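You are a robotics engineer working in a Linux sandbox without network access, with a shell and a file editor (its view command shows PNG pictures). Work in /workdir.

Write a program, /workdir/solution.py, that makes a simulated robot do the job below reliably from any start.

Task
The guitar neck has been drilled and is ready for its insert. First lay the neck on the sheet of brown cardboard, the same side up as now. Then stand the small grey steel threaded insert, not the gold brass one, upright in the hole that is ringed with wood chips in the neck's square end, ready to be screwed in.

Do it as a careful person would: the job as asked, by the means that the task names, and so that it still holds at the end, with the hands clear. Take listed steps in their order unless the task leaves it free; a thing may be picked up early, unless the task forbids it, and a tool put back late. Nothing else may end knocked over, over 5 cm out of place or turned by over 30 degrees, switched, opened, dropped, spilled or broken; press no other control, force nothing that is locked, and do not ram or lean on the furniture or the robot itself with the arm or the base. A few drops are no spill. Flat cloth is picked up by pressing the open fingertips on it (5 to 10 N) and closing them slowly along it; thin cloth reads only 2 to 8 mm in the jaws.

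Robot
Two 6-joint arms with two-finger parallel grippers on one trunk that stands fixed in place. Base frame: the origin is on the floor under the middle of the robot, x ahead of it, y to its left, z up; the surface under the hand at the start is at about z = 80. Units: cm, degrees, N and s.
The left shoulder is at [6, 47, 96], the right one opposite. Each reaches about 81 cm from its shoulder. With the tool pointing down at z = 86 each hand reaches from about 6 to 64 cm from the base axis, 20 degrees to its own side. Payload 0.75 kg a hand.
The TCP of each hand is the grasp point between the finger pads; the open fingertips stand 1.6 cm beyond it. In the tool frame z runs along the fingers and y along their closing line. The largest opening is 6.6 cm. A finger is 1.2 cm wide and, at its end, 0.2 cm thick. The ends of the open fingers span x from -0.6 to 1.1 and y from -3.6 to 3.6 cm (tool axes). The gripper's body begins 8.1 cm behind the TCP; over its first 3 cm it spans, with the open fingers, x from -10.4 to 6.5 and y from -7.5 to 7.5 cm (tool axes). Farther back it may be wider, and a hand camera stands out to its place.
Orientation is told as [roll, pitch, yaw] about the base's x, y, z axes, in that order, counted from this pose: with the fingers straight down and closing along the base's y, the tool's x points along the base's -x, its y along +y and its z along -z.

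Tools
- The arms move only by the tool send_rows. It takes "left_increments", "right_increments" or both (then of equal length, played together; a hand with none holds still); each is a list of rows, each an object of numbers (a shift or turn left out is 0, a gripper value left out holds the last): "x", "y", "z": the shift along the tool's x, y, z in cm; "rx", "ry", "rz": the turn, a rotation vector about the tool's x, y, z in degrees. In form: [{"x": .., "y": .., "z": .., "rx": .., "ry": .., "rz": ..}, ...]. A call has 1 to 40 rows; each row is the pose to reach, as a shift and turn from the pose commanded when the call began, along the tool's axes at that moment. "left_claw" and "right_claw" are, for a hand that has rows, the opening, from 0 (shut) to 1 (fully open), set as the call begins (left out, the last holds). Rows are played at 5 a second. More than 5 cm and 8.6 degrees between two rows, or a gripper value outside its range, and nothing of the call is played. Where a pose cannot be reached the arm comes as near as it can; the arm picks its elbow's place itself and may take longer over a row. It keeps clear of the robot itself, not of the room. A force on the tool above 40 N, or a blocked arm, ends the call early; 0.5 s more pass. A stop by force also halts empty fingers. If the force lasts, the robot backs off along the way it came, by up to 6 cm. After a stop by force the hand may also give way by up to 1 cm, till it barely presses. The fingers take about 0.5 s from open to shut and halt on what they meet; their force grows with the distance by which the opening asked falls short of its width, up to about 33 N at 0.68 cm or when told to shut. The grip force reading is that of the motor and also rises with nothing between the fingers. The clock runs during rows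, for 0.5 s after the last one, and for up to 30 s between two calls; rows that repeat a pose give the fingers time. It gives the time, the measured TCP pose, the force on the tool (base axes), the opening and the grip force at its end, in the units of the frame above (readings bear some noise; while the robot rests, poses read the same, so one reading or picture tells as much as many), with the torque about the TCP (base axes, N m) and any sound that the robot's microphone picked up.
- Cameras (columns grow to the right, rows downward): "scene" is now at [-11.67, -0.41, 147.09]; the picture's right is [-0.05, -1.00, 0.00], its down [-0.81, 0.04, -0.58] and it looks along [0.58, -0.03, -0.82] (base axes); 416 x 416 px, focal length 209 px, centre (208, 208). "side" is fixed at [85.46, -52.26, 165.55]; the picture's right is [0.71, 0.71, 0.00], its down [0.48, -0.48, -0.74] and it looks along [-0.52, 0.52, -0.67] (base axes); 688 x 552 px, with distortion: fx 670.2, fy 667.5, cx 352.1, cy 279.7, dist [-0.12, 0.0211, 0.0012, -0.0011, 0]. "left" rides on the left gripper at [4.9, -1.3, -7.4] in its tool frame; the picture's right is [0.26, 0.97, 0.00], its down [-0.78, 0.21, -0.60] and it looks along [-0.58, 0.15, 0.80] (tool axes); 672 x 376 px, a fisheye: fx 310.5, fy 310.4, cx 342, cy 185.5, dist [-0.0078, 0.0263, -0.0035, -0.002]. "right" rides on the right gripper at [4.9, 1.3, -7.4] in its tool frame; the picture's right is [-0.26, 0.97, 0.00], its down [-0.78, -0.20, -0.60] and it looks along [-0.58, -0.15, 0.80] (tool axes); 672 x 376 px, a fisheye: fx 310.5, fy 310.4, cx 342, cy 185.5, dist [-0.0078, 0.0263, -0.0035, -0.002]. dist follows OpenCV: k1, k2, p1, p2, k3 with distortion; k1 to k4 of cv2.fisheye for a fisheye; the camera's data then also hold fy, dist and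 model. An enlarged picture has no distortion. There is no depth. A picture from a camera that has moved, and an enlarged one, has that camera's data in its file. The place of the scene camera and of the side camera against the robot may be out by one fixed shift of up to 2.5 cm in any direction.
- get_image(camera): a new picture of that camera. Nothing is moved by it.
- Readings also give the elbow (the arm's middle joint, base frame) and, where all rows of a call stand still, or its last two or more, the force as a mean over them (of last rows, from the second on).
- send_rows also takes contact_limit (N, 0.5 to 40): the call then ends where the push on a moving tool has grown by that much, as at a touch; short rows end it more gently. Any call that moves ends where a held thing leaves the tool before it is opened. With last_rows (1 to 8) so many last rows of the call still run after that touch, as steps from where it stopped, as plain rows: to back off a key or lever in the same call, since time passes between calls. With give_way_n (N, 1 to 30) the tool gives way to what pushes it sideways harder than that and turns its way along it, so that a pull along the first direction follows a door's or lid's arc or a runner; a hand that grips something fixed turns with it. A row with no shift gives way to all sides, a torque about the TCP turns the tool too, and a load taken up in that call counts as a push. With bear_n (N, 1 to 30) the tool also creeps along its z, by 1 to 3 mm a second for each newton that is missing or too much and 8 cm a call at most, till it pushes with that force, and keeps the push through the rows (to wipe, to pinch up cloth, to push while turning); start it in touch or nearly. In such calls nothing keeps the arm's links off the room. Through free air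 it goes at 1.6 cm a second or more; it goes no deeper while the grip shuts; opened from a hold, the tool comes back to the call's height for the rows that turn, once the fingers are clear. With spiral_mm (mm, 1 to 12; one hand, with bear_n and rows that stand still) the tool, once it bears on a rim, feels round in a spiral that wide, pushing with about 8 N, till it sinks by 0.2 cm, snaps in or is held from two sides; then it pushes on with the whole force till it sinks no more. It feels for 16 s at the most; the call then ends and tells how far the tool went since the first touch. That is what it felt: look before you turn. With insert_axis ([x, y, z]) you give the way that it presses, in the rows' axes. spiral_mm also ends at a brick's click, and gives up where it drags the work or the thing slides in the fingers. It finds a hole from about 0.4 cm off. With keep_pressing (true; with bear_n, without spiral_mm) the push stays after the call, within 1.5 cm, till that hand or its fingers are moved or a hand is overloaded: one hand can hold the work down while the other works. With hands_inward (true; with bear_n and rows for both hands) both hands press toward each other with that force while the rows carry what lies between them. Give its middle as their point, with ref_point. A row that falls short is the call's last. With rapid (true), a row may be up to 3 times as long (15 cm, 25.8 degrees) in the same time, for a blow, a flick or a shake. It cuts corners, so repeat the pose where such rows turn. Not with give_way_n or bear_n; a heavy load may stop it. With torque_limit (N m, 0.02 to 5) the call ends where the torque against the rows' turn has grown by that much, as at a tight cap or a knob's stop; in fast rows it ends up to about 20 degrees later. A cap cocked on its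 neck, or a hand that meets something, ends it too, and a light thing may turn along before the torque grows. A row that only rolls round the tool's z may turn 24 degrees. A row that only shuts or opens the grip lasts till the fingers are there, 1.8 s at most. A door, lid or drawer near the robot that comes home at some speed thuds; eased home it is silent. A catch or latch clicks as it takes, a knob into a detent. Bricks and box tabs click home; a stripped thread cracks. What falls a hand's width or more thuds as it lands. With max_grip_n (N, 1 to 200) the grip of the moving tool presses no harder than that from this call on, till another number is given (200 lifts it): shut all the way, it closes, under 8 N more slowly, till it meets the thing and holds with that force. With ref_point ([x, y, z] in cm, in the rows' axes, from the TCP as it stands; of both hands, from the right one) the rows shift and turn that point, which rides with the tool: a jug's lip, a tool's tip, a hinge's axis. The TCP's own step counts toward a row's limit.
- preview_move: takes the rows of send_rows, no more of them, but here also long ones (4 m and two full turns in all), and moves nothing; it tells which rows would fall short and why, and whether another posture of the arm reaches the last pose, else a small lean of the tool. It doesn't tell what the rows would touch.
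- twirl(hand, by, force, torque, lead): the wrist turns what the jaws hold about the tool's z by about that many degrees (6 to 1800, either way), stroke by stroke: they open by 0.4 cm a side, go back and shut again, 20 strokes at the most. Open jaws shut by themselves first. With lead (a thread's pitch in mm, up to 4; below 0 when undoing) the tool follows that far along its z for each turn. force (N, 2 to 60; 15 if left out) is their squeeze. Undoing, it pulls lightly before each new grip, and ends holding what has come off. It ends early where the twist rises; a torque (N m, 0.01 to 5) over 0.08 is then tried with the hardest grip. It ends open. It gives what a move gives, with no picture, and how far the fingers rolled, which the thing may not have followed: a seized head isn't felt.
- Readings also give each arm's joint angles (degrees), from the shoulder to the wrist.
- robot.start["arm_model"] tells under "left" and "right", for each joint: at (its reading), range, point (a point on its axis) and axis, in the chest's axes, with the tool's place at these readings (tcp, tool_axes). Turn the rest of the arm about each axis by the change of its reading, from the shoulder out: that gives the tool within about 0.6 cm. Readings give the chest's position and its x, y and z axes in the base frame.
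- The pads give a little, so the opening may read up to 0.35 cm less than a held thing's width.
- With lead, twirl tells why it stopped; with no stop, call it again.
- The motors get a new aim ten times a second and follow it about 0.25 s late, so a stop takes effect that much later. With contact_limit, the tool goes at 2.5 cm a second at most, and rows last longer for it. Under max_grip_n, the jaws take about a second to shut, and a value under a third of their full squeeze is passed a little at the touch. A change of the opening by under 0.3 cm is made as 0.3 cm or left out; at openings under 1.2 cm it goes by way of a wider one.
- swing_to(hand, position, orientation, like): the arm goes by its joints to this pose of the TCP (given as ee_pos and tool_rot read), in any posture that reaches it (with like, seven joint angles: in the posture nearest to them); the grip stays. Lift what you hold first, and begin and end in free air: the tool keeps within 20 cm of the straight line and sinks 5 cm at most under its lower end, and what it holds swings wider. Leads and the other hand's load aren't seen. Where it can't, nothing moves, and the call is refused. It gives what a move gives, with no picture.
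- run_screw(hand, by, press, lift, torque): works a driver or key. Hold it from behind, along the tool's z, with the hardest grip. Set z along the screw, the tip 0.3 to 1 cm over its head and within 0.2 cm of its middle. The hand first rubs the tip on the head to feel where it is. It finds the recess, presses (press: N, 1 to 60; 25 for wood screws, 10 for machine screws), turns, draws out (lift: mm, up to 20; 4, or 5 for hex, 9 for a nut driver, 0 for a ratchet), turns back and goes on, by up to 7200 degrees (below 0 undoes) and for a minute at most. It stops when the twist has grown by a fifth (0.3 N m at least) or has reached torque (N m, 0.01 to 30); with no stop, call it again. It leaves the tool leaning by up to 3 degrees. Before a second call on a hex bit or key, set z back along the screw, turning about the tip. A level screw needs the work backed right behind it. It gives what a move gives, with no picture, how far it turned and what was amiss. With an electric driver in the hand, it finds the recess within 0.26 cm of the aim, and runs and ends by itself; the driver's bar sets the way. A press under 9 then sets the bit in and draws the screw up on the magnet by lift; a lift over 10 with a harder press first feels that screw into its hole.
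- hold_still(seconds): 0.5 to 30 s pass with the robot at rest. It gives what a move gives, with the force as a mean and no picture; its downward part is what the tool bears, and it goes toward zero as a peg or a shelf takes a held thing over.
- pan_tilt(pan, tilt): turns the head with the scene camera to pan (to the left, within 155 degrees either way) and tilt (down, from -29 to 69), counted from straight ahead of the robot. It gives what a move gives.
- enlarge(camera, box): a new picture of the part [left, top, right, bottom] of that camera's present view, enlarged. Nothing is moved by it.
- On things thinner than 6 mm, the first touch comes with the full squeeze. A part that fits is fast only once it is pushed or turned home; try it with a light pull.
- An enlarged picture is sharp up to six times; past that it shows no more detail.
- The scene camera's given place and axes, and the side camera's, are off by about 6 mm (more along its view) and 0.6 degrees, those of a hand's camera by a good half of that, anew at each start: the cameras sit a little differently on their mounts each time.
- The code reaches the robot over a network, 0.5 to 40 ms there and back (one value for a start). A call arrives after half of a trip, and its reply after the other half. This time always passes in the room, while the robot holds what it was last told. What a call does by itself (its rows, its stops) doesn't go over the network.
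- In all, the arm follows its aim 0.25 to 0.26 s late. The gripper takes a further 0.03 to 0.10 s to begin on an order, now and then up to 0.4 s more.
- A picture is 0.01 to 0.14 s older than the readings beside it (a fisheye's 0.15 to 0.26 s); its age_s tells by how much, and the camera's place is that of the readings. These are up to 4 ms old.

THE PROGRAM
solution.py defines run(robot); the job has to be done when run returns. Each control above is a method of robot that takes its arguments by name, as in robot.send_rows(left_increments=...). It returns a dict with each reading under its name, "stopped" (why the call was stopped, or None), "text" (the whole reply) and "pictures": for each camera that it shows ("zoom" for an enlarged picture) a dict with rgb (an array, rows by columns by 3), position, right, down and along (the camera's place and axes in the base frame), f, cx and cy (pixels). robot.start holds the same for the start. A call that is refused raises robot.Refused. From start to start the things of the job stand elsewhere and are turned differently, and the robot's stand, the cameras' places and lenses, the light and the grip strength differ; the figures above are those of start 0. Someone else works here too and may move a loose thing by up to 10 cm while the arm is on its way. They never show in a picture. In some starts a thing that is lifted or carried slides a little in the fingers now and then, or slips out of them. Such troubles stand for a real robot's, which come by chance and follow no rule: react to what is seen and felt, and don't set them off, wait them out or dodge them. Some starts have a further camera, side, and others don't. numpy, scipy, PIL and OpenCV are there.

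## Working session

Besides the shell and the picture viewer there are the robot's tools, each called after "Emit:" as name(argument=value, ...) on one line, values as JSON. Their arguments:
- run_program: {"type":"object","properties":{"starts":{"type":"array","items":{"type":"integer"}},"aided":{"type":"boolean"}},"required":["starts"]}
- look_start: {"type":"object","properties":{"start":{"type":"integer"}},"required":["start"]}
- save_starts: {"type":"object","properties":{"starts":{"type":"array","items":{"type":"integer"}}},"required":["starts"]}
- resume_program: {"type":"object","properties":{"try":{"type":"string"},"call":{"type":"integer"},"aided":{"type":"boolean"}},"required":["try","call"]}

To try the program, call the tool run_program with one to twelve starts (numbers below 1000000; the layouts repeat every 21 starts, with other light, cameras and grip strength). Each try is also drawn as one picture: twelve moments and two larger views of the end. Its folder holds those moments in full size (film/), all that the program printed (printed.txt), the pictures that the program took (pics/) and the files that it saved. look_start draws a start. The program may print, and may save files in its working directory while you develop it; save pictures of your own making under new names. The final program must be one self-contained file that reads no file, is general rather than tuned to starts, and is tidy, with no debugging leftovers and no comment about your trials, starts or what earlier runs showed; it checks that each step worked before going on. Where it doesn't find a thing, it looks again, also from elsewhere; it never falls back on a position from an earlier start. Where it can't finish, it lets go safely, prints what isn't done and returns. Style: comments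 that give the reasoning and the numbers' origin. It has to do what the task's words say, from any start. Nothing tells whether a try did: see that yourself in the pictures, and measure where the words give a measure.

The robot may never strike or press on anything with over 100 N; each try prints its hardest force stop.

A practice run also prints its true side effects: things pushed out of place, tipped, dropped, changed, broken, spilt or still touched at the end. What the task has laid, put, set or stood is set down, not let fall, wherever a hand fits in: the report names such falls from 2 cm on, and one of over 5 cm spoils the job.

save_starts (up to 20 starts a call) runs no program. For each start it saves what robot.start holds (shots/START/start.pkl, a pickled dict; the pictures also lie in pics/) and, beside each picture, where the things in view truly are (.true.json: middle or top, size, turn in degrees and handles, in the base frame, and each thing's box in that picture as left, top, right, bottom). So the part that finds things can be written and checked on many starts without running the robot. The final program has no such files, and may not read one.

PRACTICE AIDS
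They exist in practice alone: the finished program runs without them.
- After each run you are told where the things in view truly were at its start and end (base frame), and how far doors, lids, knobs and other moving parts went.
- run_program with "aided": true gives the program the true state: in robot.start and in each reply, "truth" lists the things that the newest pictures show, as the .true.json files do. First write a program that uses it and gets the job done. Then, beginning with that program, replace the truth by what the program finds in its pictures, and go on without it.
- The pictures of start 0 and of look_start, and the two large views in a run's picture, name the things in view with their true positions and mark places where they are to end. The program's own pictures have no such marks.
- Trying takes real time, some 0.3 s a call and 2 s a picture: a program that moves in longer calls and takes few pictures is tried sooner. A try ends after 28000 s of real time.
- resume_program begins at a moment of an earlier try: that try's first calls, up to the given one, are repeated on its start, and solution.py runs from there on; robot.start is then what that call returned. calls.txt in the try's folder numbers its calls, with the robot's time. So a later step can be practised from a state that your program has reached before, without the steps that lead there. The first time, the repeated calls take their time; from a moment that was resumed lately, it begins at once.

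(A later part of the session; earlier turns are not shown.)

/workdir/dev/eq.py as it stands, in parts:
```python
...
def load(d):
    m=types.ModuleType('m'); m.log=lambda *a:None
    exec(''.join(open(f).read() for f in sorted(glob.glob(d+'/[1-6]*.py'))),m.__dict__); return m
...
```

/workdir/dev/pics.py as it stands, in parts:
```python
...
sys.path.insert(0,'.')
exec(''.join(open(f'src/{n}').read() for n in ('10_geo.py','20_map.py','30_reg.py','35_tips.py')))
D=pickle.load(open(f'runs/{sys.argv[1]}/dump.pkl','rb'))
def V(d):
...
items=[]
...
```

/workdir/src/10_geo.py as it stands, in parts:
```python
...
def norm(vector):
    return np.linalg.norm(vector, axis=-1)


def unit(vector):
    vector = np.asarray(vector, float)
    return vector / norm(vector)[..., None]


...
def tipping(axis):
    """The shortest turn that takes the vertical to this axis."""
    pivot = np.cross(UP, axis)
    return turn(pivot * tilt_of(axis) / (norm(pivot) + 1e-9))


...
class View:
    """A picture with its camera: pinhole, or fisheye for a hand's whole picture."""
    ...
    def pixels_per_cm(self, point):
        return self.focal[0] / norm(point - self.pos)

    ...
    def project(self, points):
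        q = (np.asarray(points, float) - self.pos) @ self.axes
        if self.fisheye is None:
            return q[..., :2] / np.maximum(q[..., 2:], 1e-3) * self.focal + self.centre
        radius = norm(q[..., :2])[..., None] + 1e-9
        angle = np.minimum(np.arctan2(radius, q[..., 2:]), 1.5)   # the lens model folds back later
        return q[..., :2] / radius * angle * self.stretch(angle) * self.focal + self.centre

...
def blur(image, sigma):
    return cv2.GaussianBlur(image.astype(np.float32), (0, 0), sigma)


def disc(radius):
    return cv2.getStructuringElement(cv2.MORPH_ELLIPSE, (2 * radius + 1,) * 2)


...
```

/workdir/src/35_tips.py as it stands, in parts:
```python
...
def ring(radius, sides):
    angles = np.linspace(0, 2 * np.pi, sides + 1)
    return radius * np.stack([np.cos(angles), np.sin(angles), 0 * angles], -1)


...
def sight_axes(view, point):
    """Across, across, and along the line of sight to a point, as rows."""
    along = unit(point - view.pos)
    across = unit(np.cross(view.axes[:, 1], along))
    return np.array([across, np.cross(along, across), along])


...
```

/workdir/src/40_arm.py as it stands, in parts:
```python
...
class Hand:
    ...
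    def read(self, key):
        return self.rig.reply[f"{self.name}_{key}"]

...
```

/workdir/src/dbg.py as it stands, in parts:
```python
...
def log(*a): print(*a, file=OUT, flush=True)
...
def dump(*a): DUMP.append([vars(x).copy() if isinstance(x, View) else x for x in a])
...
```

View /workdir/v/m.png

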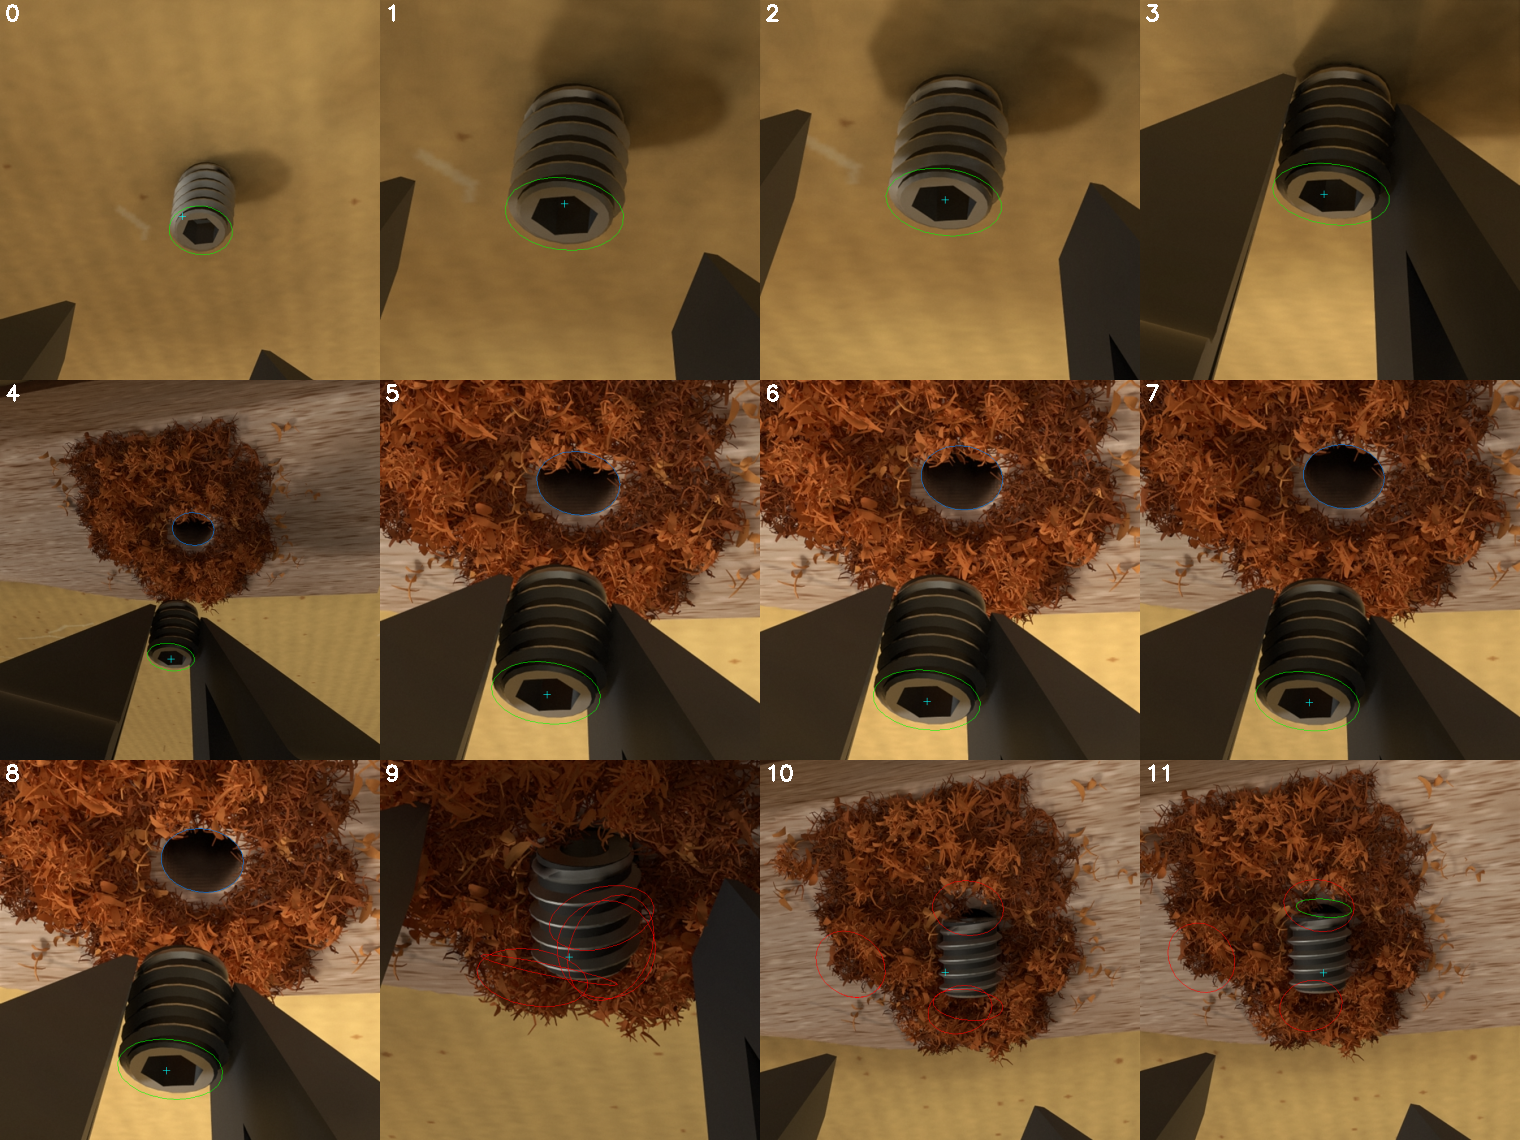

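```bash
cd /workdir && L=runs/047_start219/log.txt; n=$(grep -n '^direct' $L | head -1 | cut -d: -f1); sed -n "$n,+190p" $L | grep -v '^   ' | cut -c1-150 | head -130; python3 dev/pics.py 047_start219 '[2,3,4,5,6,7,9,13,14,15,16,17,18,19,30,31,32,33,34,35]' 304
```

```text
direct 0.6930861092057902 27.999999999999996
grip [('left', 3.0, 0.0, array([ 28.74,  46.65, 107.48]))]
socket [ 0.74  0.5  -0.87] [-0.52  2.14] 0.95 0
socket [0.03 0.05 0.1 ] [ 0.1 -0.4] 0.97 0
socket [0.02 0.02 0.05] [0.15 0.03] 0.97 0
grip [('left', 1.12, 15.4, array([64.91, 16.12, 81.01]))]
socket [ 0.08 -0.   -0.04] [-0.88 -1.38] 0.98 0
held [0.43 0.08 0.45] 1.6360763399495402
socket [ 0.45 -0.12 -0.29] [-2.21 -1.66] 0.97 0
held [0.12 0.14 0.94] 2.7714957486222276
hole [47.97 31.35 84.84] [ 0.76 -0.21  1.74] 0.5
socket [-0.49  0.17  0.34] [2.08 0.59] 0.97 0
held [0.47 0.08 0.39] 2.1591738160500817
hole [49.17 31.13 83.1 ] [ 1.2  -0.22 -1.74] 0.0
socket [ 0.55 -0.2  -0.38] [-0.13  0.35] 0.96 0
held [0.07 0.13 1.01] 0.370874087812272
hole [51.2  30.17 84.36] [ 3.23 -1.18 -0.48] 0.33
socket [-0.59  0.2   0.43] [2.27 0.4 ] 0.95 0
held [0.48 0.08 0.32] 2.3100098904882804
hole [52.85 29.85 83.1 ] [ 1.65 -0.32 -1.26] 0.0
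brush [ 0.34 -0.11  0.46]
socket [ 0.14 -0.05 -0.14] [1.61 0.12] 0.96 0
held [0.4  0.1  0.52] 1.612162303866598
hole [54.64 28.83 84.  ] [ 3.44 -1.34 -0.36] 0.14
socket [-0.02 -0.03 -0.  ] [2.82 0.22] 0.96 0
held [0.43 0.05 0.51] 2.829877729819586
hole [54.26 28.12 84.04] [ 3.06 -2.05 -0.32] 0.12
brush [ 0.7  -0.07  0.37]
socket [ 0.01 -0.01  0.01] [-0.79 -0.13] 0.96 0
held [0.4  0.06 0.51] 0.8006974807599611
hole [55.78 28.66 83.1 ] [ 4.57 -1.51 -1.26] 0.0
socket [ 0.03  0.02 -0.02] [-0.89 -0.36] 0.96 0
held [0.39 0.09 0.53] 0.9572334238583948
hole [53.92 29.49 84.18] [ 2.72 -0.68 -0.18] 0.17
brush [ 1.02 -0.02  0.35]
socket [0.02 0.   0.03] [-1.01 -0.32] 0.95 0
held [0.36 0.09 0.51] 1.060348967932456
hole [54.1  29.26 84.28] [ 2.9  -0.91 -0.07] 0.27
socket [-0.21  0.06  0.07] [-0.26  0.19] 0.94 0
held [0.52 0.06 0.34] 0.32632900209707244
hole [54.94 28.77 83.1 ] [ 0.84 -0.49 -1.18] 0.0
TROUBLE in hand 1.1
grip [('left', 3.0, 0.1, array([64.99, 15.82, 80.96]))]
socket [ 0.11 -0.02 -0.02] [ 0.11 -0.1 ] 0.97 0
TROUBLE the hole is not to be seen
survey neck [47.18 31.73] -91.48010373498488 sheet [55.24  7.56] 89.5 steel [64.81 16.15 80.4 ] [64.58  6.47 80.4 ] 1.0040571722507585
direct 0.720099326161764 29.999999999999993
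grip [('left', 3.0, 0.0, array([ 28.76,  46.67, 107.47]))]
socket [ 0.76  0.39 -0.84] [-0.11  1.41] 0.96 0
socket [0.05 0.07 0.09] [-0.19  0.17] 0.97 0
socket [-0.01  0.03  0.01] [-0.17  0.07] 0.96 0
grip [('left', 1.12, 19.3, array([64.79, 16.02, 80.72]))]
socket [0.01 0.06 0.01] [0.48 0.22] 0.98 0
held [0.24 0.05 0.22] 0.5236688924794878
socket [ 0.65 -0.18 -0.34] [-2.62 -0.07] 0.97 0
held [-0.22  0.14  0.87] 2.6221184736150156
hole [48.5  31.31 84.68] [ 1.32 -0.42  1.58] 0.42
socket [-0.21  0.04  0.16] [0.61 0.85] 0.89 0
held [-0.1   0.08  0.64] 1.0518068202834516
hole [49.56 30.95 83.1 ] [ 1.07 -0.36 -1.58] 0.0
socket [ 0.21 -0.08 -0.17] [-0.1   0.25] 0.96 0
held [-0.23  0.1   0.9 ] 0.2672774440708034
hole [50.96 30.45 85.  ] [ 2.46 -0.86  0.32] 0.31
socket [-0.62  0.21  0.38] [2.28 0.25] 0.94 0
held [0.23 0.05 0.23] 2.291283435981009
hole [52.71 30.09 83.1 ] [ 1.75 -0.36 -1.9 ] 0.0
brush [0.41 0.01 0.42]
socket [ 0.21 -0.08 -0.11] [ 1.85 -0.57] 0.96 0
held [0.07 0.07 0.44] 1.9352754691116139
hole [50.13 29.88 83.1 ] [-0.83 -0.57 -1.9 ] 0.0
socket [-0.04 -0.02  0.01] [ 1.99 -0.07] 0.96 0
held [0.1  0.03 0.42] 1.9881623952391916
hole [53.46 29.75 85.09] [ 2.5  -0.7   0.09] 0.28
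socket [-0.14  0.09  0.1 ] [2.28 0.22] 0.95 0
held [0.2  0.06 0.25] 2.2940364402320976
hole [54.85 29.19 83.1 ] [ 1.39 -0.56 -1.99] 0.0
brush [ 0.67 -0.03  0.33]
socket [ 0.16 -0.07 -0.08] [2.3  0.16] 0.96 0
held [0.1  0.04 0.4 ] 2.3020623584662685
hole [58.95 27.13 83.01] [ 5.49 -2.62 -2.08] 0.12
socket [-0.01 -0.   -0.02] [ 1.72 -0.13] 0.96 0
held [0.09 0.05 0.42] 1.7230568610421708
hole [57.43 29.   84.32] [ 3.97 -0.75 -0.77] 0.16
brush [ 1.11 -0.03  0.43]
socket [0.02 0.01 0.01] [ 1.78 -0.28] 0.96 0
held [0.09 0.07 0.42] 1.801987012629793
hole [58.03 28.83 83.54] [ 4.57 -0.93 -1.55] 0.16
TROUBLE in hand 1.12
grip [('left', 3.02, 0.1, array([64.9 , 16.02, 80.84]))]
socket [-0.19  0.05  0.09] [0.06 0.08] 0.97 0
TROUBLE the hole is not to be seen
survey neck [47.18 31.38] -91.66194142182302 sheet [55.24  7.16] 89.5 steel [64.75 15.63 80.4 ] [64.47  6.07 80.4 ] 1.002818949745245
direct 0.7335304510491205 30.000000000000004
grip [('left', 3.02, 0.0, array([ 28.78,  46.68, 107.45]))]
socket [ 0.95  0.72 -0.98] [-1.74  1.72] 0.95 0
socket [-0.01  0.17  0.05] [ 1.19 -0.13] 0.97 0
socket [ 0.01 -0.02  0.17] [0.11 0.13] 0.97 0
grip [('left', 1.1, 19.7, array([65.01, 15.48, 81.22]))]
socket [0.06 0.02 0.06] [0.49 0.03] 0.98 0
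held [0.51 0.04 0.38] 0.4951873772563708
socket [ 0.21 -0.01 -0.17] [ 0.68 -0.09] 0.97 0
held [0.42 0.11 0.62] 0.6899008585631292
hole [46.48 30.87 83.1 ] [-0.7  -0.51  0.  ] 0.42
socket [-0.2   0.03  0.16] [ 0.53 -0.22] 0.97 0
held [0.51 0.06 0.39] 0.5724503775822836
hole [46.42 30.94 83.14] [-0.06  0.07  0.04] 0.41
socket [ 0.44 -0.17 -0.27] [-2.02  0.62] 0.89 0
held [0.18 0.07 0.89] 2.115352931958122
hole [46.42 30.88 83.16] [-0.   -0.06  0.01] 0.42
down 0.7 [ 0.08 -0.08  0.63]
down 0.05 [ 0.   -0.09  0.02]
52
```

View /workdir/v/m.png

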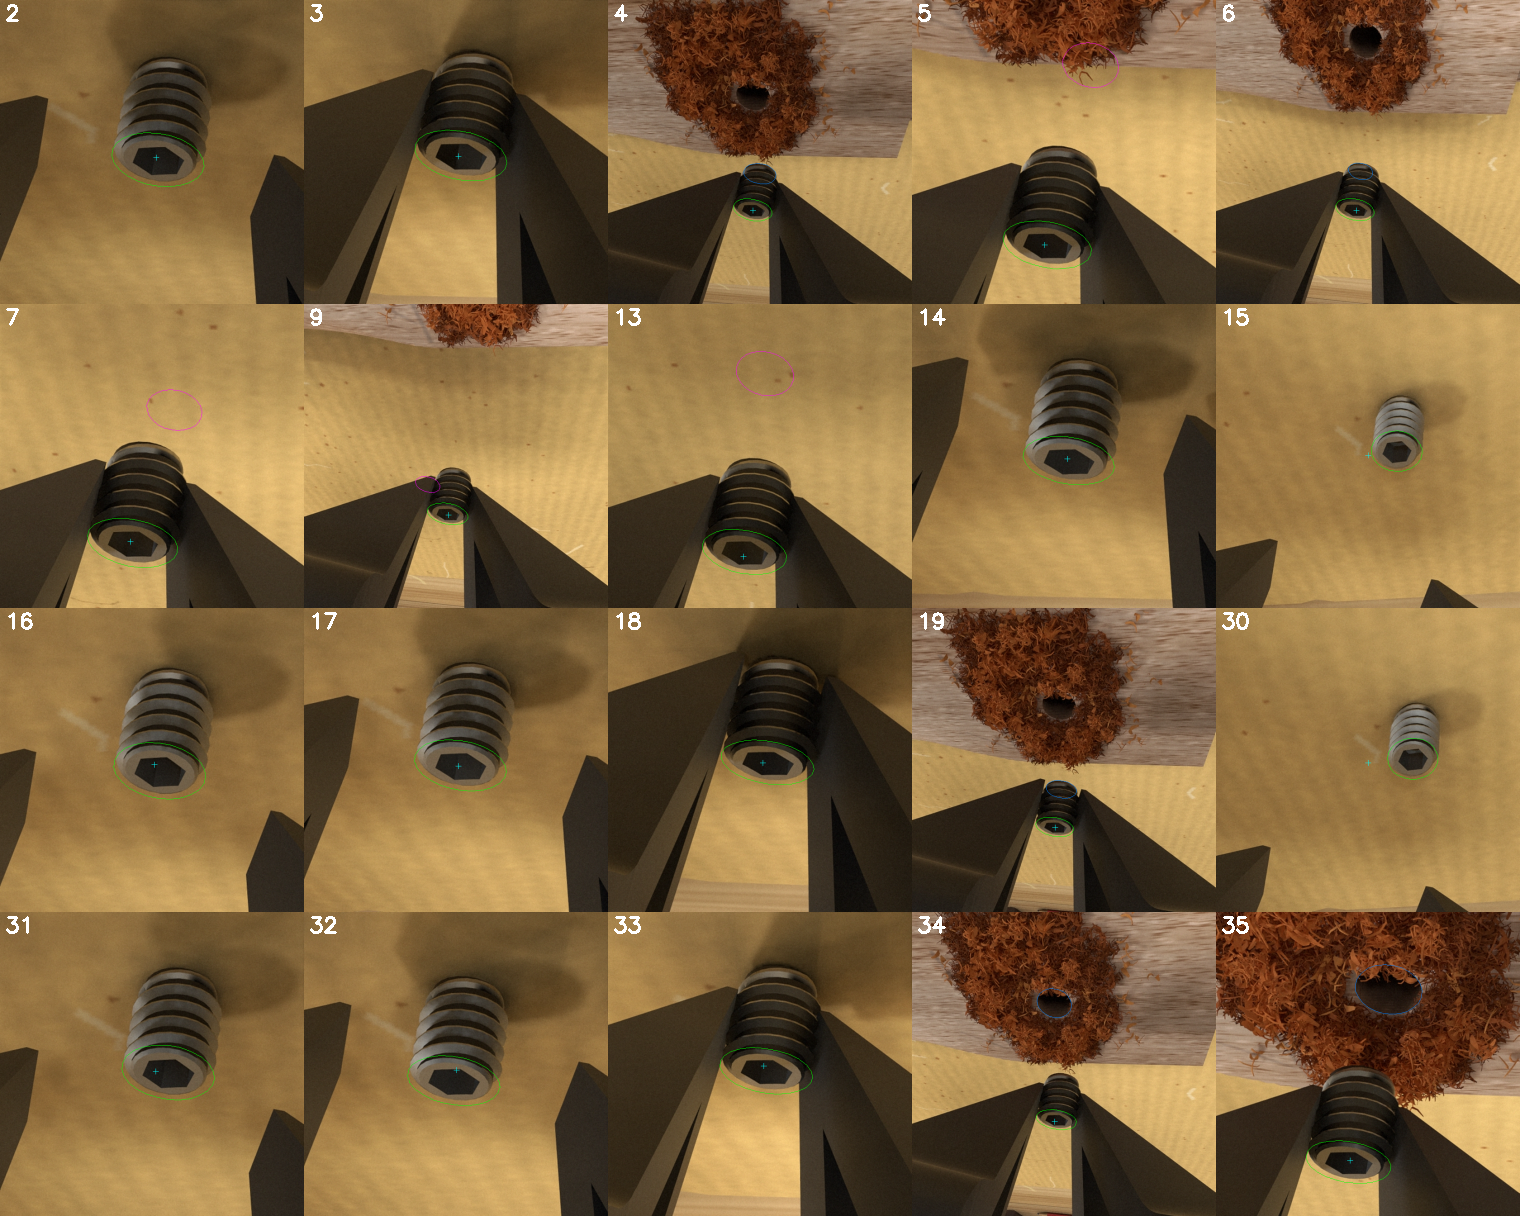

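```bash
cd /workdir && L=runs/047_start223/log.txt; n=$(grep -n '^direct' $L | head -1 | cut -d: -f1); sed -n "$n,+130p" $L | grep -v '^   ' | cut -c1-130 | head -70; python3 dev/pics.py 047_start223 'range(15)' 304
```

```text
direct 99.06938623833747 29.999999999999993
staged 3.5020841175764184 right 12.000000000000018 [46.18 -5.26 80.4 ]
grip [('right', 3.0, 0.1, array([ 27.38, -48.77, 108.25]))]
socket [ 0.27 -0.86 -0.17] [-1.17  0.12] 0.86 0
socket [ 0.28 -0.49 -1.59] [10.69 -8.85] 0.02 0
socket [-0.89 -0.29  1.06] [27.62  6.25] 0.02 15
socket [-0.82 -0.23 -0.17] [ -3.2  -44.88] 0.03 -15
socket [-0.41  0.05 -0.81] [23.68 22.95] 0.02 30
socket [ 0.59 -0.39 -2.04] [-29.51 -47.7 ] 0.02 -30
TROUBLE in hand 3.0
TROUBLE the steel insert is not where it was expected
survey neck [57.49 21.77] -90.88720007566998 sheet [59.98 -3.77] 91.5 steel [ 45.64 -18.49  80.4 ] [50.96 -3.23 80.4 ] 1.007962485
direct 116.66815936331284 29.999999999999993
staged 3.698679595598593 right 12.000000000000018 [45.98 -5.27 80.4 ]
grip [('right', 3.0, 0.0, array([ 27.41, -48.72, 108.23]))]
socket [ 0.54 -0.71 -0.11] [1.09 1.  ] 0.86 0
socket [-0.07  0.08  0.05] [-1.35  2.14] 0.89 0
socket [ 0.02 -0.07  0.04] [ 0.31 -0.49] 0.93 0
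grip [('right', 1.1, 16.0, array([ 45.66, -18.4 ,  80.94]))]
socket [0.07 0.03 0.03] [ 0.47 -1.2 ] 0.95 0
held [ 0.1  -0.    0.46] 1.2913436762926684
socket [-0.06  0.61 -1.24] [ 33.29 -45.94] 0.69 0
held [-0.49  1.69  0.72] 81.95836870634642
STOP None [('right', array([44.89, -4.12, 83.02]), 1.1, [65.8, 70.5, 0.0, 31.2, -55.6, 93.6, 9.1])] ['right hand out of reach, app
TROUBLE in hand 1.1
grip [('right', 3.0, 0.1, array([ 45.74, -20.57,  81.09]))]
socket [-0.27 -0.19 -0.69] [-19.09 -22.8 ] 0.17 0
socket [-0.04 -0.05 -1.15] [ 13.59 -10.45] 0.17 15
socket [ 1.09  0.7  -1.04] [ 30.56 -40.29] 0.36 -15
socket [-0.47 -0.3   0.01] [27.17 13.04] 0.17 30
socket [-0.37 -0.27 -0.54] [-16.74 -32.86] 0.17 -30
TROUBLE the steel insert is not where it was expected
survey neck [57.81 21.71] -90.80801133365944 sheet [60.18 -3.76] 91.5 steel [ 46.35 -20.54  80.4 ] [51.31 -3.2  80.4 ] 1.010295532
direct 153.02453083812284 29.999999999999993
staged 3.9624736183377656 right 12.000000000000018 [46.18 -5.26 80.4 ]
grip [('right', 3.0, 0.1, array([ 27.42, -48.76, 108.28]))]
socket [ 0.24 -0.66 -0.11] [ 0.76 -0.02] 0.86 0
socket [-0.1   0.19  0.04] [-0.94  2.37] 0.89 0
socket [ 0.06 -0.1   0.03] [-0.04  0.32] 0.94 0
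grip [('right', 1.1, 18.1, array([ 46.57, -20.49,  81.  ]))]
socket [-0.06 -0.05  0.09] [0.69 0.75] 0.95 0
held [ 0.41 -0.01  0.4 ] 1.0194711444109963
socket [-0.66 -0.97  1.  ] [ 26.43 -48.22] 0.48 0
socket [-0.05  0.02  0.39] [18.53 18.06] 0.38 15
socket [ 0.7  -0.29 -1.06] [ 22.93 -46.85] 0.44 -15
socket [-0.62  0.21 -0.59] [18.94 18.52] 0.4 30
socket [ 0.68 -0.3  -1.04] [ 23.07 -46.84] 0.44 -30
TROUBLE in hand 1.1
grip [('right', 3.01, 0.1, array([ 46.9 , -20.19,  80.97]))]
socket [0.1  0.07 0.01] [0.5  0.37] 0.94 0
TROUBLE the steel insert is not where it was expected
survey neck [57.67 21.76] -90.86415996170031 sheet [60.18 -3.76] 91.5 steel [ 46.45 -20.29  80.4 ] [51.13 -3.19 80.4 ] 1.007217225
direct 150.23908480858194 29.999999999999993
staged 3.942527332144175 right 12.000000000000018 [46.18 -5.26 80.4 ]
grip [('right', 3.01, 0.0, array([ 27.4 , -48.76, 108.25]))]
socket [ 0.42 -0.7  -0.1 ] [1.14 0.24] 0.86 0
socket [-0.15  0.17  0.04] [-1.24  2.43] 0.89 0
socket [ 0.06 -0.06  0.07] [0.   0.53] 0.93 0
grip [('right', 1.09, 18.3, array([ 46.63, -20.19,  81.05]))]
socket [ 0.04 -0.03  0.01] [ 0.32 -0.  ] 0.94 0
held [ 0.3  -0.03  0.52] 0.32364338219843986
socket [-0.85 -1.03  1.16] [ 26.09 -48.89] 0.51 0
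socket [-0.11 -0.65  0.01] [ 24.7  -48.13] 0.47 15
socket [ 0.6  -0.29 -1.1 ] [ 22.78 -44.79] 0.49 -15
socket [ 0.03  0.37 -1.14] [35.88 19.73] 0.45 30
socket [ 0.98 -0.13 -1.62] [  5.53 -45.59] 0.44 -30
TROUBLE in hand 1.09
grip [('right', 2.99, 0.1, array([ 46.71, -20.22,  81.05]))]
socket [ 0.    0.07 -0.08] [-0.13 -0.07] 0.94 0
TROUBLE the steel insert is not where it was expected
58
```

View /workdir/v/m.png

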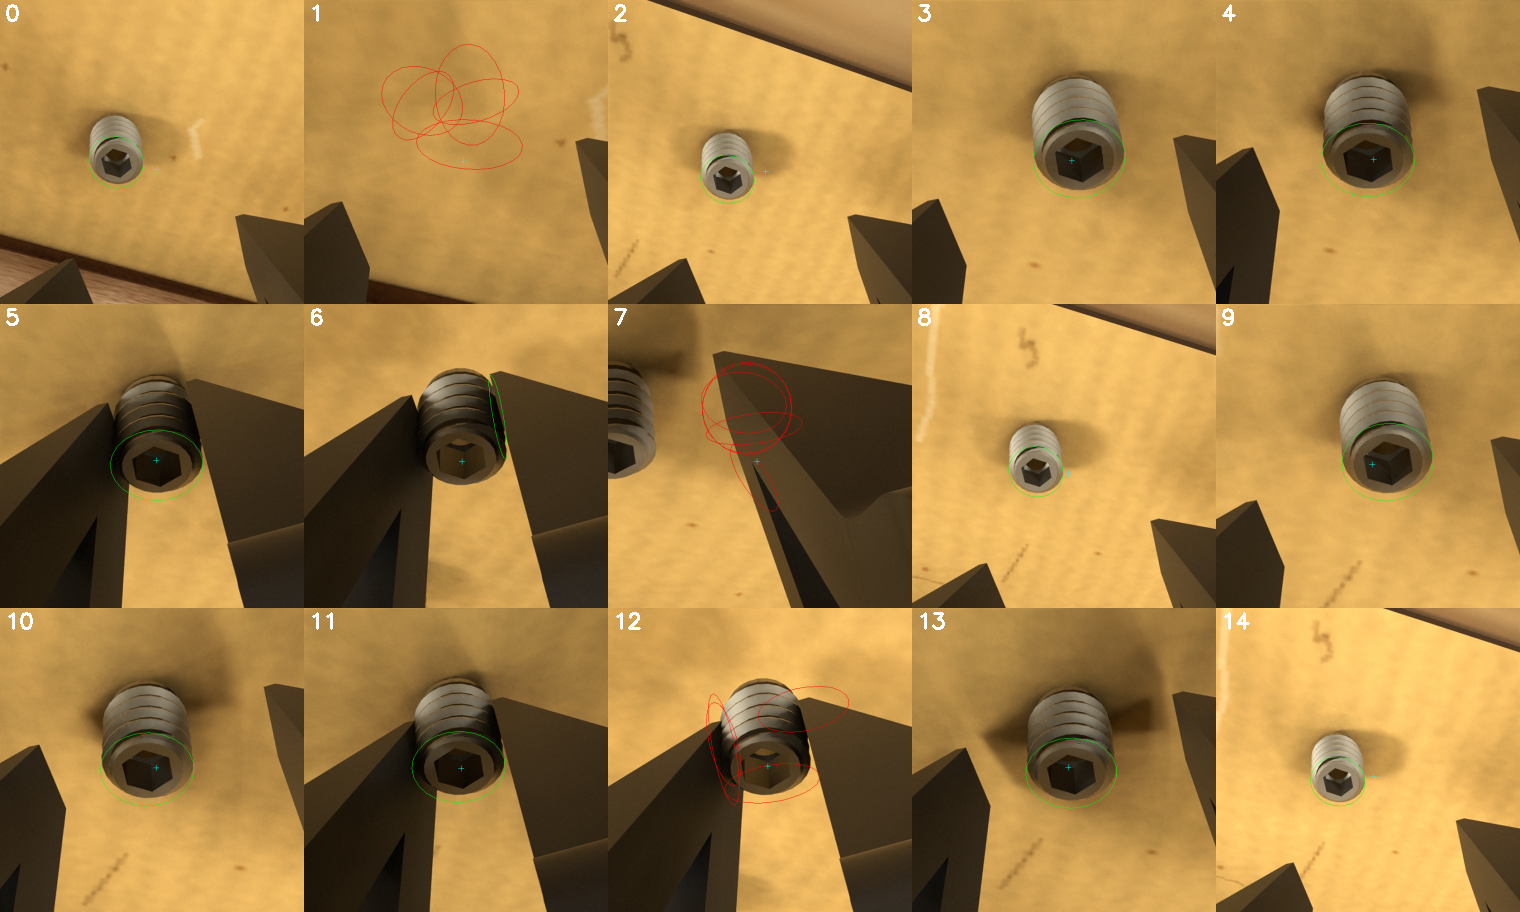

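```bash
cd /workdir && cat > dev/held.py <<'E'
import sys,glob,pickle,numpy as np,cv2,os
exec(''.join(open(f'src/{n}').read() for n in ('10_geo.py','20_map.py','30_reg.py','35_tips.py')))
np.set_printoptions(precision=2,suppress=True,linewidth=200)
def V(d):
    v=View.__new__(View); v.__dict__.update(d); return v
for r in sorted(glob.glob('runs/0[2345]*_start*')):
    if not os.path.exists(r+'/dump.pkl'): continue
    D=[d for d in pickle.load(open(r+'/dump.pkl','rb')) if d[0]=='socket']
    L=open(r+'/log.txt').readlines()
    idx=[i for i,l in enumerate(L) if l.startswith('socket')]
    if len(idx)!=len(D): print(r,'mismatch',len(idx),len(D)); continue
    out=[]
    for i,d in zip(idx,D):
        if i+1<len(L) and L[i+1].startswith('held'):
            v=V(d[1]); s=sight_axes(v,d[2]); 
            a=unit(d[5]-v.pos); e=(v.pos+a*norm(d[2]-v.pos)-d[2])@s.T
            first=any(l.startswith('grip') for l in L[i-2:i])
            out.append(('| ' if first else '')+f'{e[1]:.2f}/{(d[5]-d[2])@s[2]:.2f}'.replace('0.','.'))
    print(r[5:],' '.join(out)[:170])
E
python3 dev/held.py | tail -75
```

```text
025_start8 
025_start9 
026_start11 | .18/.08 .01/.31 -.02/-.01 | .09/-.05 -.04/-.02 .00/.15 .01/-.14 .03/.01 -.04/.02 .01/-.00 .03/-.02 -.04/.00 .00/.00 -.00/-.03 .03/-.06 -.02/-.00 .05/-.03 -.00/.01 .04/.
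027_start32 | .31/.11 -.00/-.01 | .01/.01 -.04/.09 .03/-.08 .01/.00
028_start0 | .06/-.06 .01/-.15 | .04/.00 .01/.12 .01/-.05 .03/-.04
028_start1 | .12/.02 -.02/-.01 | .11/.00 -.06/.19 .03/-.17 -.02/-.03
028_start10 | .22/.21 -.04/-.06 | .07/-.03 -.02/.12 .04/-.07 -.01/-.03 .01/.07 .02/.01
028_start13 | -.01/-.00 -.02/-.14 | .09/-.03 -.01/.22 .00/-.29 .01/.05
028_start14 | .08/-.06 -.09/.15 -.00/-.06 -.00/.03
028_start2 
028_start5 | .03/-.08 -.01/.12 -.01/-.11 .01/.02 -.01/-.03 .02/-.01 .01/.03
028_start7 | .08/.01 -.03/.14 -.00/-.17 .01/-.02
028_start8 | .10/-.00 .00/.21 -.02/-.19 .03/.01
028_start9 | .10/.08 .00/.12 -.03/-.15 .00/-.00
029_start2 | .06/.02 .02/.12 -.02/-.13 .03/-.01 -.02/-.01 -.02/.02
030_start15 | .11/-.03 -.01/.94 .01/-.93 .01/.70 -.02/-.17 .00/.05 | .05/.14 -.01/.06 -.01/.10 .00/.01 -.00/.03 .01/-.06 -.02/.05 .03/.02 -.03/-.03 .03/.00 | .03/-.01 .05/.22 -.04/-.
030_start16 | .05/-.01 .03/.13 .01/-.00 .01/-.09 -.01/-.02 .04/.02 -.04/-.01
030_start17 | .06/.05 .01/.04 | .18/.09 -.03/.11 -.01/-.15 .03/.04
030_start18 | .06/.18 .03/.21 | .00/-.03 -.04/.15 .01/-.09 -.01/.05 .03/.02 -.05/-.10 .02/.07 .00/-.08 -.00/-.00
030_start19 | .06/.04 .02/.12 .01/-.12 -.04/.01
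030_start20 | .01/-.11 .06/.21 -.00/-.18 -.01/-.01
030_start23 | .10/-.07 -.01/.17 .02/-.17 -.04/.03
030_start33 | -.01/.00 .02/.15 -.01/-.14 -.02/.01
030_start44 | .12/-.07 -.01/.18 -.02/-.16 .03/-.01 -.02/-.02 .03/.02 -.00/.01 -.01/.01 .00/-.01 -.04/.02 | .06/-.08 -.07/.23 -.10/-.06 -.01/.17 .01/-.02 .01/-.15 -.02/-.02 .02/.01 -.
030_start45 | .02/.05 .01/.22 -.03/-.21 .02/.02
031_start44 | .05/-.08 .02/.23 -.05/-.20 -.01/.01
032_start100 | .07/.02 .01/.17 -.01/-.15 -.02/-.03 .03/.02 -.01/-.01
032_start101 | .04/.05 .03/.13 | .07/-.05 .02/.08 -.03/-.09 -.01/.01 .02/.02 -.01/-.02
032_start102 
032_start103 | -.01/-.09 .01/-.03 .00/.04 .02/.00
032_start104 
032_start105 | .07/-.07 -.06/-.06 | .08/-.02 .01/.04 -.03/-.02 .03/-.02
032_start106 | .09/.03 -.01/.04 .03/-.12 -.01/-.01
032_start107 | .13/.01 -.04/.09 .02/-.06 -.02/-.03 .03/.04 -.02/.01
032_start108 | -.03/.06 -.01/.04 .03/-.11 .00/.05
032_start109 | .05/-.09 -.01/.14 .00/-.13 .00/-.00
032_start110 | .18/.04 -.01/.15 -.04/-.11 .03/-.02 -.03/.01
032_start111 | .14/-.10 .00/.18 -.00/-.21 .00/.00
034_start102 | .04/2.18 .02/1.25 | .11/-.05 -.01/.31 .02/-.18 -.05/-.06 | .02/.01 -.05/.02 -.00/.02
034_start104 | .05/-.07 .00/-.07 | .13/.08 -.02/.14 .03/-.14 -.01/-.01
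034_start107 
034_start111 | .16/-.14 -.01/-.03 | .05/.02 .03/.23 -.03/-.24 -.00/.01
035_start102 
035_start107 
036_start101 | .08/.04 .04/.03 | .07/.02 -.01/.21 -.05/.02 .05/-.10 .02/.11 -.02/-.05 .01/.01 .01/-.05 -.03/.06 | .06/-.04 -.02/.25 .02/-.03 -.02/-.12 .05/.10 -.04/-.05 .03/-.07 .00/.
036_start107 | .05/-.09 -.03/.09 -.03/-.07 .01/.03
037_start101 | .07/.01 -.06/-.02 | .16/.05 .01/.17 -.03/-.18 .01/.02 -.00/.02 .00/-.03 -.01/.04
037_start105 | .26/-.08 -.07/.01 | .02/-.01 -.03/.06 .02/-.08 -.01/.01
037_start111 | .20/-.07 -.09/.03 | .06/-.01 .03/.27 .03/-.22 -.05/-.01
037_start2 | .06/-.03 -.04/.23 .04/-.00 -.00/-.03 -.03/.01 .04/-.07 -.02/.05 .03/.03 -.04/.00 | .22/-.16 .02/.20 -.03/.01 .02/-.04 .02/.07 -.05/-.05 .02/-.05 .04/.08 -.01/-.11 | .10
038_start2 | .10/-.03 .03/.17 -.05/.01 .02/-.01 -.02/.01 .01/-.02 .04/-.01 -.25/.19 .01/-.04 -.02/-.00 .01/.15 | .03/-.02 .05/.11 -.03/.04 .01/-.01 .01/-.07 -.00/.10 .01/-.11 -.02/-
039_start2 | .01/-.00 -.03/.12 .00/.03 -.03/.01 -.04/-.09 .02/.00
040_start200 | .01/.03 | .03/-.04 -.01/.12 | .12/.03 .01/.05 -.00/-.08 -.02/-.00 .04/-.01 -.02/.01
043_start221 | -.00/-.01 .03/.15 .00/-.12 -.03/.03 .03/.01 .02/-.00 -.10/-.15 -.02/.01
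045_start242 | .09/-.02 -.01/.09 -.01/-.10 .03/-.01 -.05/-.05 .01/-.00
046_start210 | .14/-.08 -.01/-.11 | .06/-.01 .01/.10 .02/-.18 -.04/-.02
046_start211 | .02/-.02 .02/.16 .01/-.16 -.01/.02
046_start212 | .07/-.12 .00/.07 .02/-.03 .00/-.03 .01/.02 -.02/-.00
046_start214 | .13/-.01 -.04/.09 -.01/-.08 .02/-.03 -.03/-.02 -.02/.07
046_start220 | .09/-.05 -.01/.23 -.01/-.24 .04/.01 | .04/-.02 -.03/.00 .04/.05
046_start227 | .01/.00 -.52/.24 | .04/-.01 -.02/.08 .03/-.10 -.00/.05 .00/.01 .02/.02
046_start228 | .10/.03 .01/.17 -.04/-.19 .02/-.02
046_start229 | .11/-.02 -.01/.16 -.01/-.21 -.00/-.02
047_start213 | .09/.06 -.00/.11 .01/-.10 .00/-.02 -.00/.06 .01/-.05
047_start215 | .03/.05 .01/.15 .04/-.14 -.03/-.04 -.02/-.00 .01/-.02
047_start216 | .06/-.03 -.00/-.01 | .03/-.03 .01/.19 -.03/-.18 .01/.02
047_start217 | .01/-.06 -.03/1.02 -.00/-.43 .00/-.07 -.00/.08 -.01/.02
047_start218 | .10/-.08 -.00/.16 -.02/-.18 .01/.00 -.01/-.03 -.02/-.04
047_start219 | .01/.09 -.01/.55 .02/-.61 -.01/.70 .03/-.76 -.04/.20 -.01/-.00 .01/.00 -.00/.02 .04/-.00 -.05/-.22 | .01/-.02 -.00/.76 .03/-.27 -.04/.28 .02/-.76 .01/.25 -.01/-.04 .02/
047_start222 | .04/.01 -.00/-.06 -.02/.04 -.02/.01
047_start223 | .08/.03 -.56/1.12 | .00/-.12 | .03/.01 | -.01/-.05 | .05/-.06 | -.01/-.03 | .05/-.00 | .09/.02 .03/-.10 | .00/-.05 -.02/.12 .01/-.17 -.04/-.05
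047_start224 | -.01/-.04 -.00/.63 -.01/-.64 .02/.59 -.00/-.57 -.02/.57 -.01/-.03 | -.03/-.12 -.03/.04 .01/.43 .01/-.02 -.01/.02 -.03/-.00 | .13/.12 .01/.01 -.02/-.01 | .10/.02 -.01/.0
047_start225 | .13/.02 .01/.52 .03/-.16 -.03/.01 | .12/.38 -.03/.01 -.02/-.03 | .10/.43 .02/.03 -.01/-.03 | .03/.34 .02/.02 -.03/-.01 | .11/.41 -.01/.00 -.00/-.43 | .09/-.40 .02/.01 -
047_start226 | .03/.03 .02/.06 -.02/-.08 .00/.01
047_start230 | -.01/-.03 .01/.31 -.01/-.32 .03/.04
```

```bash
cd /workdir && cat > dev/crops.py <<'E'
"""crops of socket pictures: python3 dev/crops.py run:k run:k ... (k = picture number as in dev/pics.py)"""
import sys,pickle,numpy as np,cv2
exec(''.join(open(f'src/{n}').read() for n in ('10_geo.py','20_map.py','30_reg.py','35_tips.py')))
def V(d):
    v=View.__new__(View); v.__dict__.update(d); return v
tiles=[]; S=380
for a in sys.argv[1:]:
    r,k=a.split(':'); D=pickle.load(open(f'runs/{r}/dump.pkl','rb')); items=[]
    for d in D:
        if not(items and items[-1][1]['rgb'] is d[1]['rgb']): items.append(d)
    d=items[int(k)]; v=V(d[1]); c=v.project(d[2]-0.3*d[4]); h=1.0*v.pixels_per_cm(d[2])
    M=np.array([[S/2/h,0,S/2-c[0]*S/2/h],[0,S/2/h,S/2-c[1]*S/2/h]])
    im=cv2.warpAffine(v.rgb,M,(S,S),flags=cv2.INTER_CUBIC)
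    im=(255*(im/255.)**0.6).astype(np.uint8)
    cv2.putText(im,a[4:]+f' {v.pixels_per_cm(d[2]):.0f}',(5,20),0,.6,(255,255,255),2); tiles.append(im)
while len(tiles)%4: tiles.append(0*tiles[0])
cv2.imwrite('v/m.png',np.vstack([np.hstack(tiles[i:i+4]) for i in range(0,len(tiles),4)])[...,::-1])
E
python3 dev/crops.py 047_start217:3 047_start217:6 047_start219:35 047_start223:5 047_start223:6 047_start223:12 046_start227:3 046_start227:4 047_start225:5 047_start225:7 047_start213:6 047_start215:9
```

```text
(no output)
```

View /workdir/v/m.png

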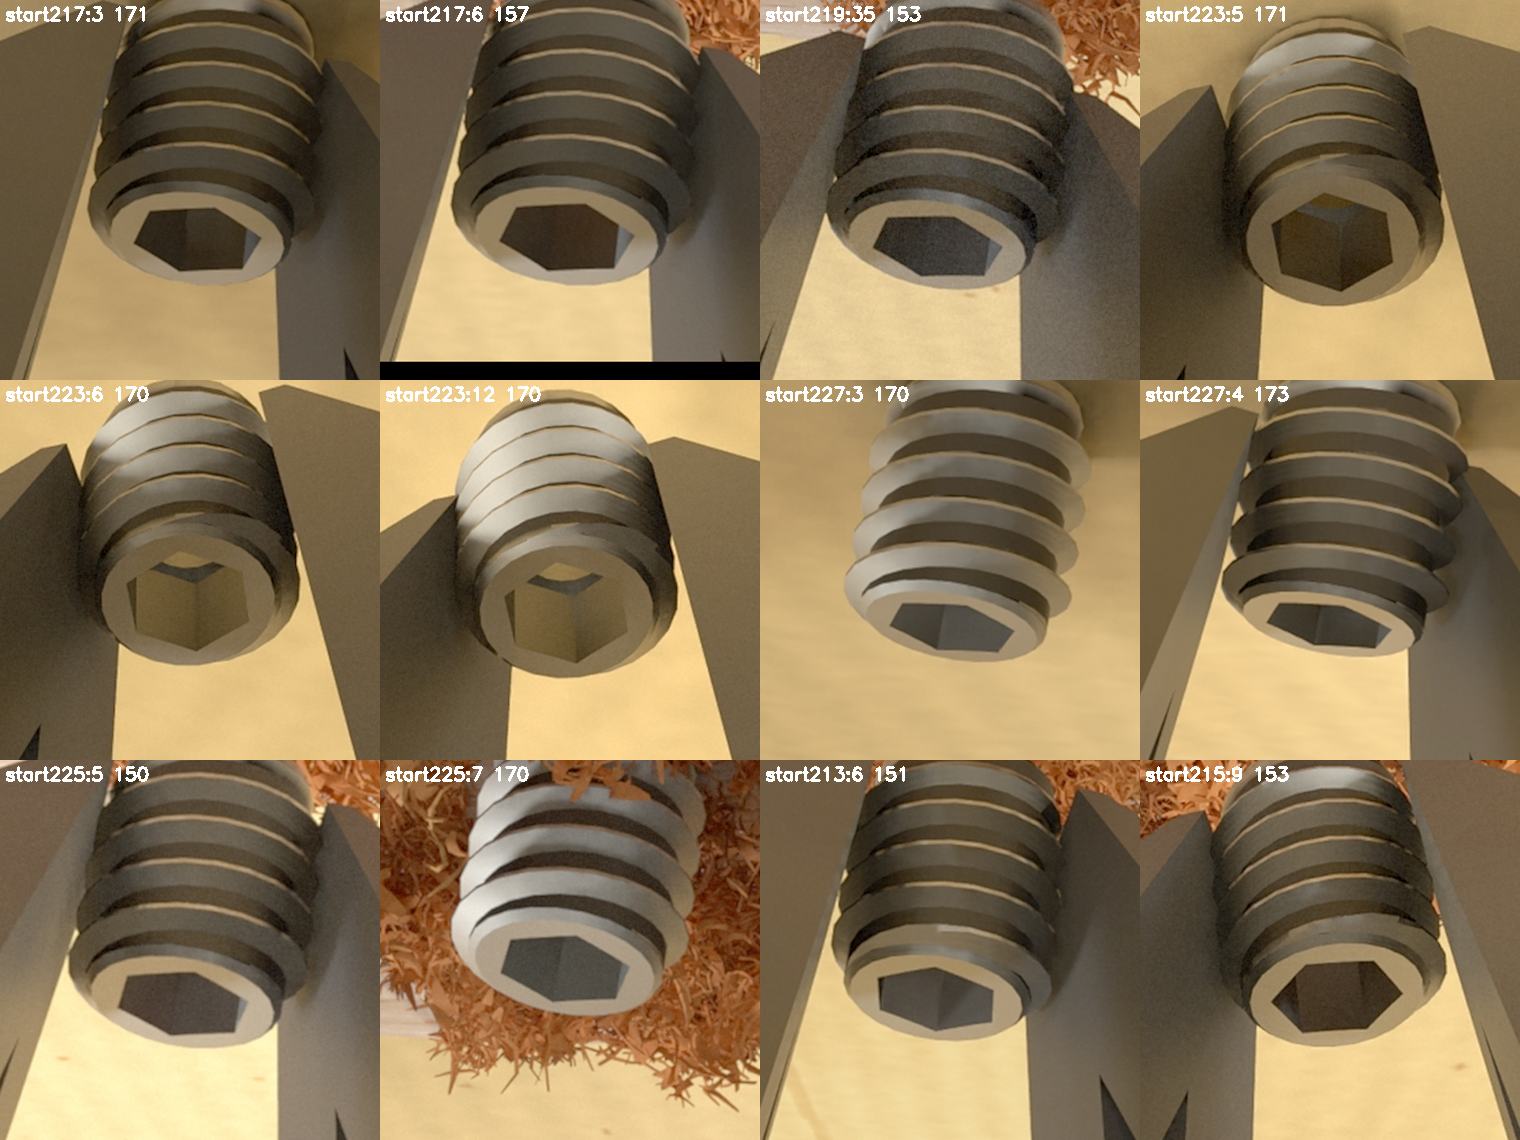

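```bash
cd /workdir && cat > dev/mkset.py <<'E'
"""Gather socket pictures of recent runs: dev/sock.pkl = list of dicts."""
import sys,glob,pickle,numpy as np,cv2,os
out=[]
for r in sorted(glob.glob('runs/0[3-9]*_start*')):
    if not os.path.exists(r+'/dump.pkl') or r<'runs/030': continue
    D=[d for d in pickle.load(open(r+'/dump.pkl','rb')) if d[0]=='socket']
    L=open(r+'/log.txt').readlines()
    idx=[i for i,l in enumerate(L) if l.startswith('socket')]
    if len(idx)!=len(D): continue
    hold=None; last=None; k=-1; mine=[]
    for i,d in zip(idx,D):
        if last is not None and last['view']['rgb'] is d[1]['rgb']: last['tries']+=1; continue
        k+=1
        g=[j for j in range(i) if L[j].startswith('grip')][-1]
        held=float(L[g].split(',')[1])<1.4
        last=dict(run=r[5:],k=k,view=d[1],guess=d[2],reach=d[3],axis=d[4],found=d[5],fax=d[6],rating=d[7],tries=1,hold=g if held else None)
        mine.append(last)
    out+=mine[:45]
pickle.dump(out,open('dev/sock.pkl','wb')); print(len(out),sum(o['hold'] is not None for o in out))
E
python3 dev/mkset.py; ls -la dev/sock.pkl; free -g | head -2
cat > dev/b1.py <<'E'
import sys,pickle,numpy as np,cv2
exec(''.join(open(f'src/{n}').read() for n in ('10_geo.py','20_map.py','30_reg.py','35_tips.py')))
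np.set_printoptions(precision=2,suppress=True,linewidth=200)
def V(d):
    v=View.__new__(View); v.__dict__.update(d); return v
class Borders:
    def __init__(self, view, sigma):
        rows, cols = np.gradient(blur(np.log(view.rgb + np.float32(8)), sigma), axis=(0, 1))
        square = ((cols + 1j * rows) ** 2).mean(-1) * (2.5 * sigma) ** 2
        square /= cv2.dilate(np.abs(square), disc(round(2 * sigma))) + 0.05 ** 2
        self.view, self.square = view, np.dstack([square.real, square.imag])
    def rate(self, outlines):
        uv = self.view.project(outlines)
        middle = ((uv[..., 1:, :] + uv[..., :-1, :]) / 2).astype(np.float32)
        along = unit(np.diff(uv, axis=-2)) @ [1, -1j]
        flat = middle.reshape(-1, *middle.shape[-2:])
        square = cv2.remap(self.square, flat, None, cv2.INTER_LINEAR).reshape(middle.shape) @ [1, 1j]
        return -(square * along ** 2).real.mean(-1)
S=pickle.load(open('dev/sock.pkl','rb'))
R=np.arange(0.42,0.55,0.002); best=[];prof=[]
for s in S[::6]:
    v=V(s['view'])
    if s['rating']<0.96 or v.pixels_per_cm(s['guess'])<130: continue
    b=Borders(v,1.2); p=[b.rate(s['found']+ring(r,48)@tipping(s['fax']).T) for r in R]; prof.append(p); best.append(R[np.argmax(p)])
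print(np.percentile(best,[5,25,50,75,95])*100,len(best)); print(np.c_[R*100,np.mean(prof,0)][20:50].T)
E
python3 dev/b1.py
```

```text
929 472
-rw-r--r-- 1 agent agent 1259171941 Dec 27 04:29 dev/sock.pkl
               total        used        free      shared  buff/cache   available
Mem:               3           0           2           0           1           3
[45.2  45.4  45.5  45.6  45.99] 62
[[46.   46.2  46.4  46.6  46.8  47.   47.2  47.4  47.6  47.8  48.   48.2  48.4  48.6  48.8  49.   49.2  49.4  49.6  49.8  50.   50.2  50.4  50.6  50.8  51.   51.2  51.4  51.6  51.8 ]
 [ 0.59  0.52  0.45  0.38  0.32  0.27  0.22  0.19  0.16  0.14  0.12  0.11  0.1   0.09  0.08  0.07  0.07  0.06  0.05  0.05  0.05  0.05  0.05  0.05  0.05  0.06  0.06  0.07  0.07  0.08]]
```

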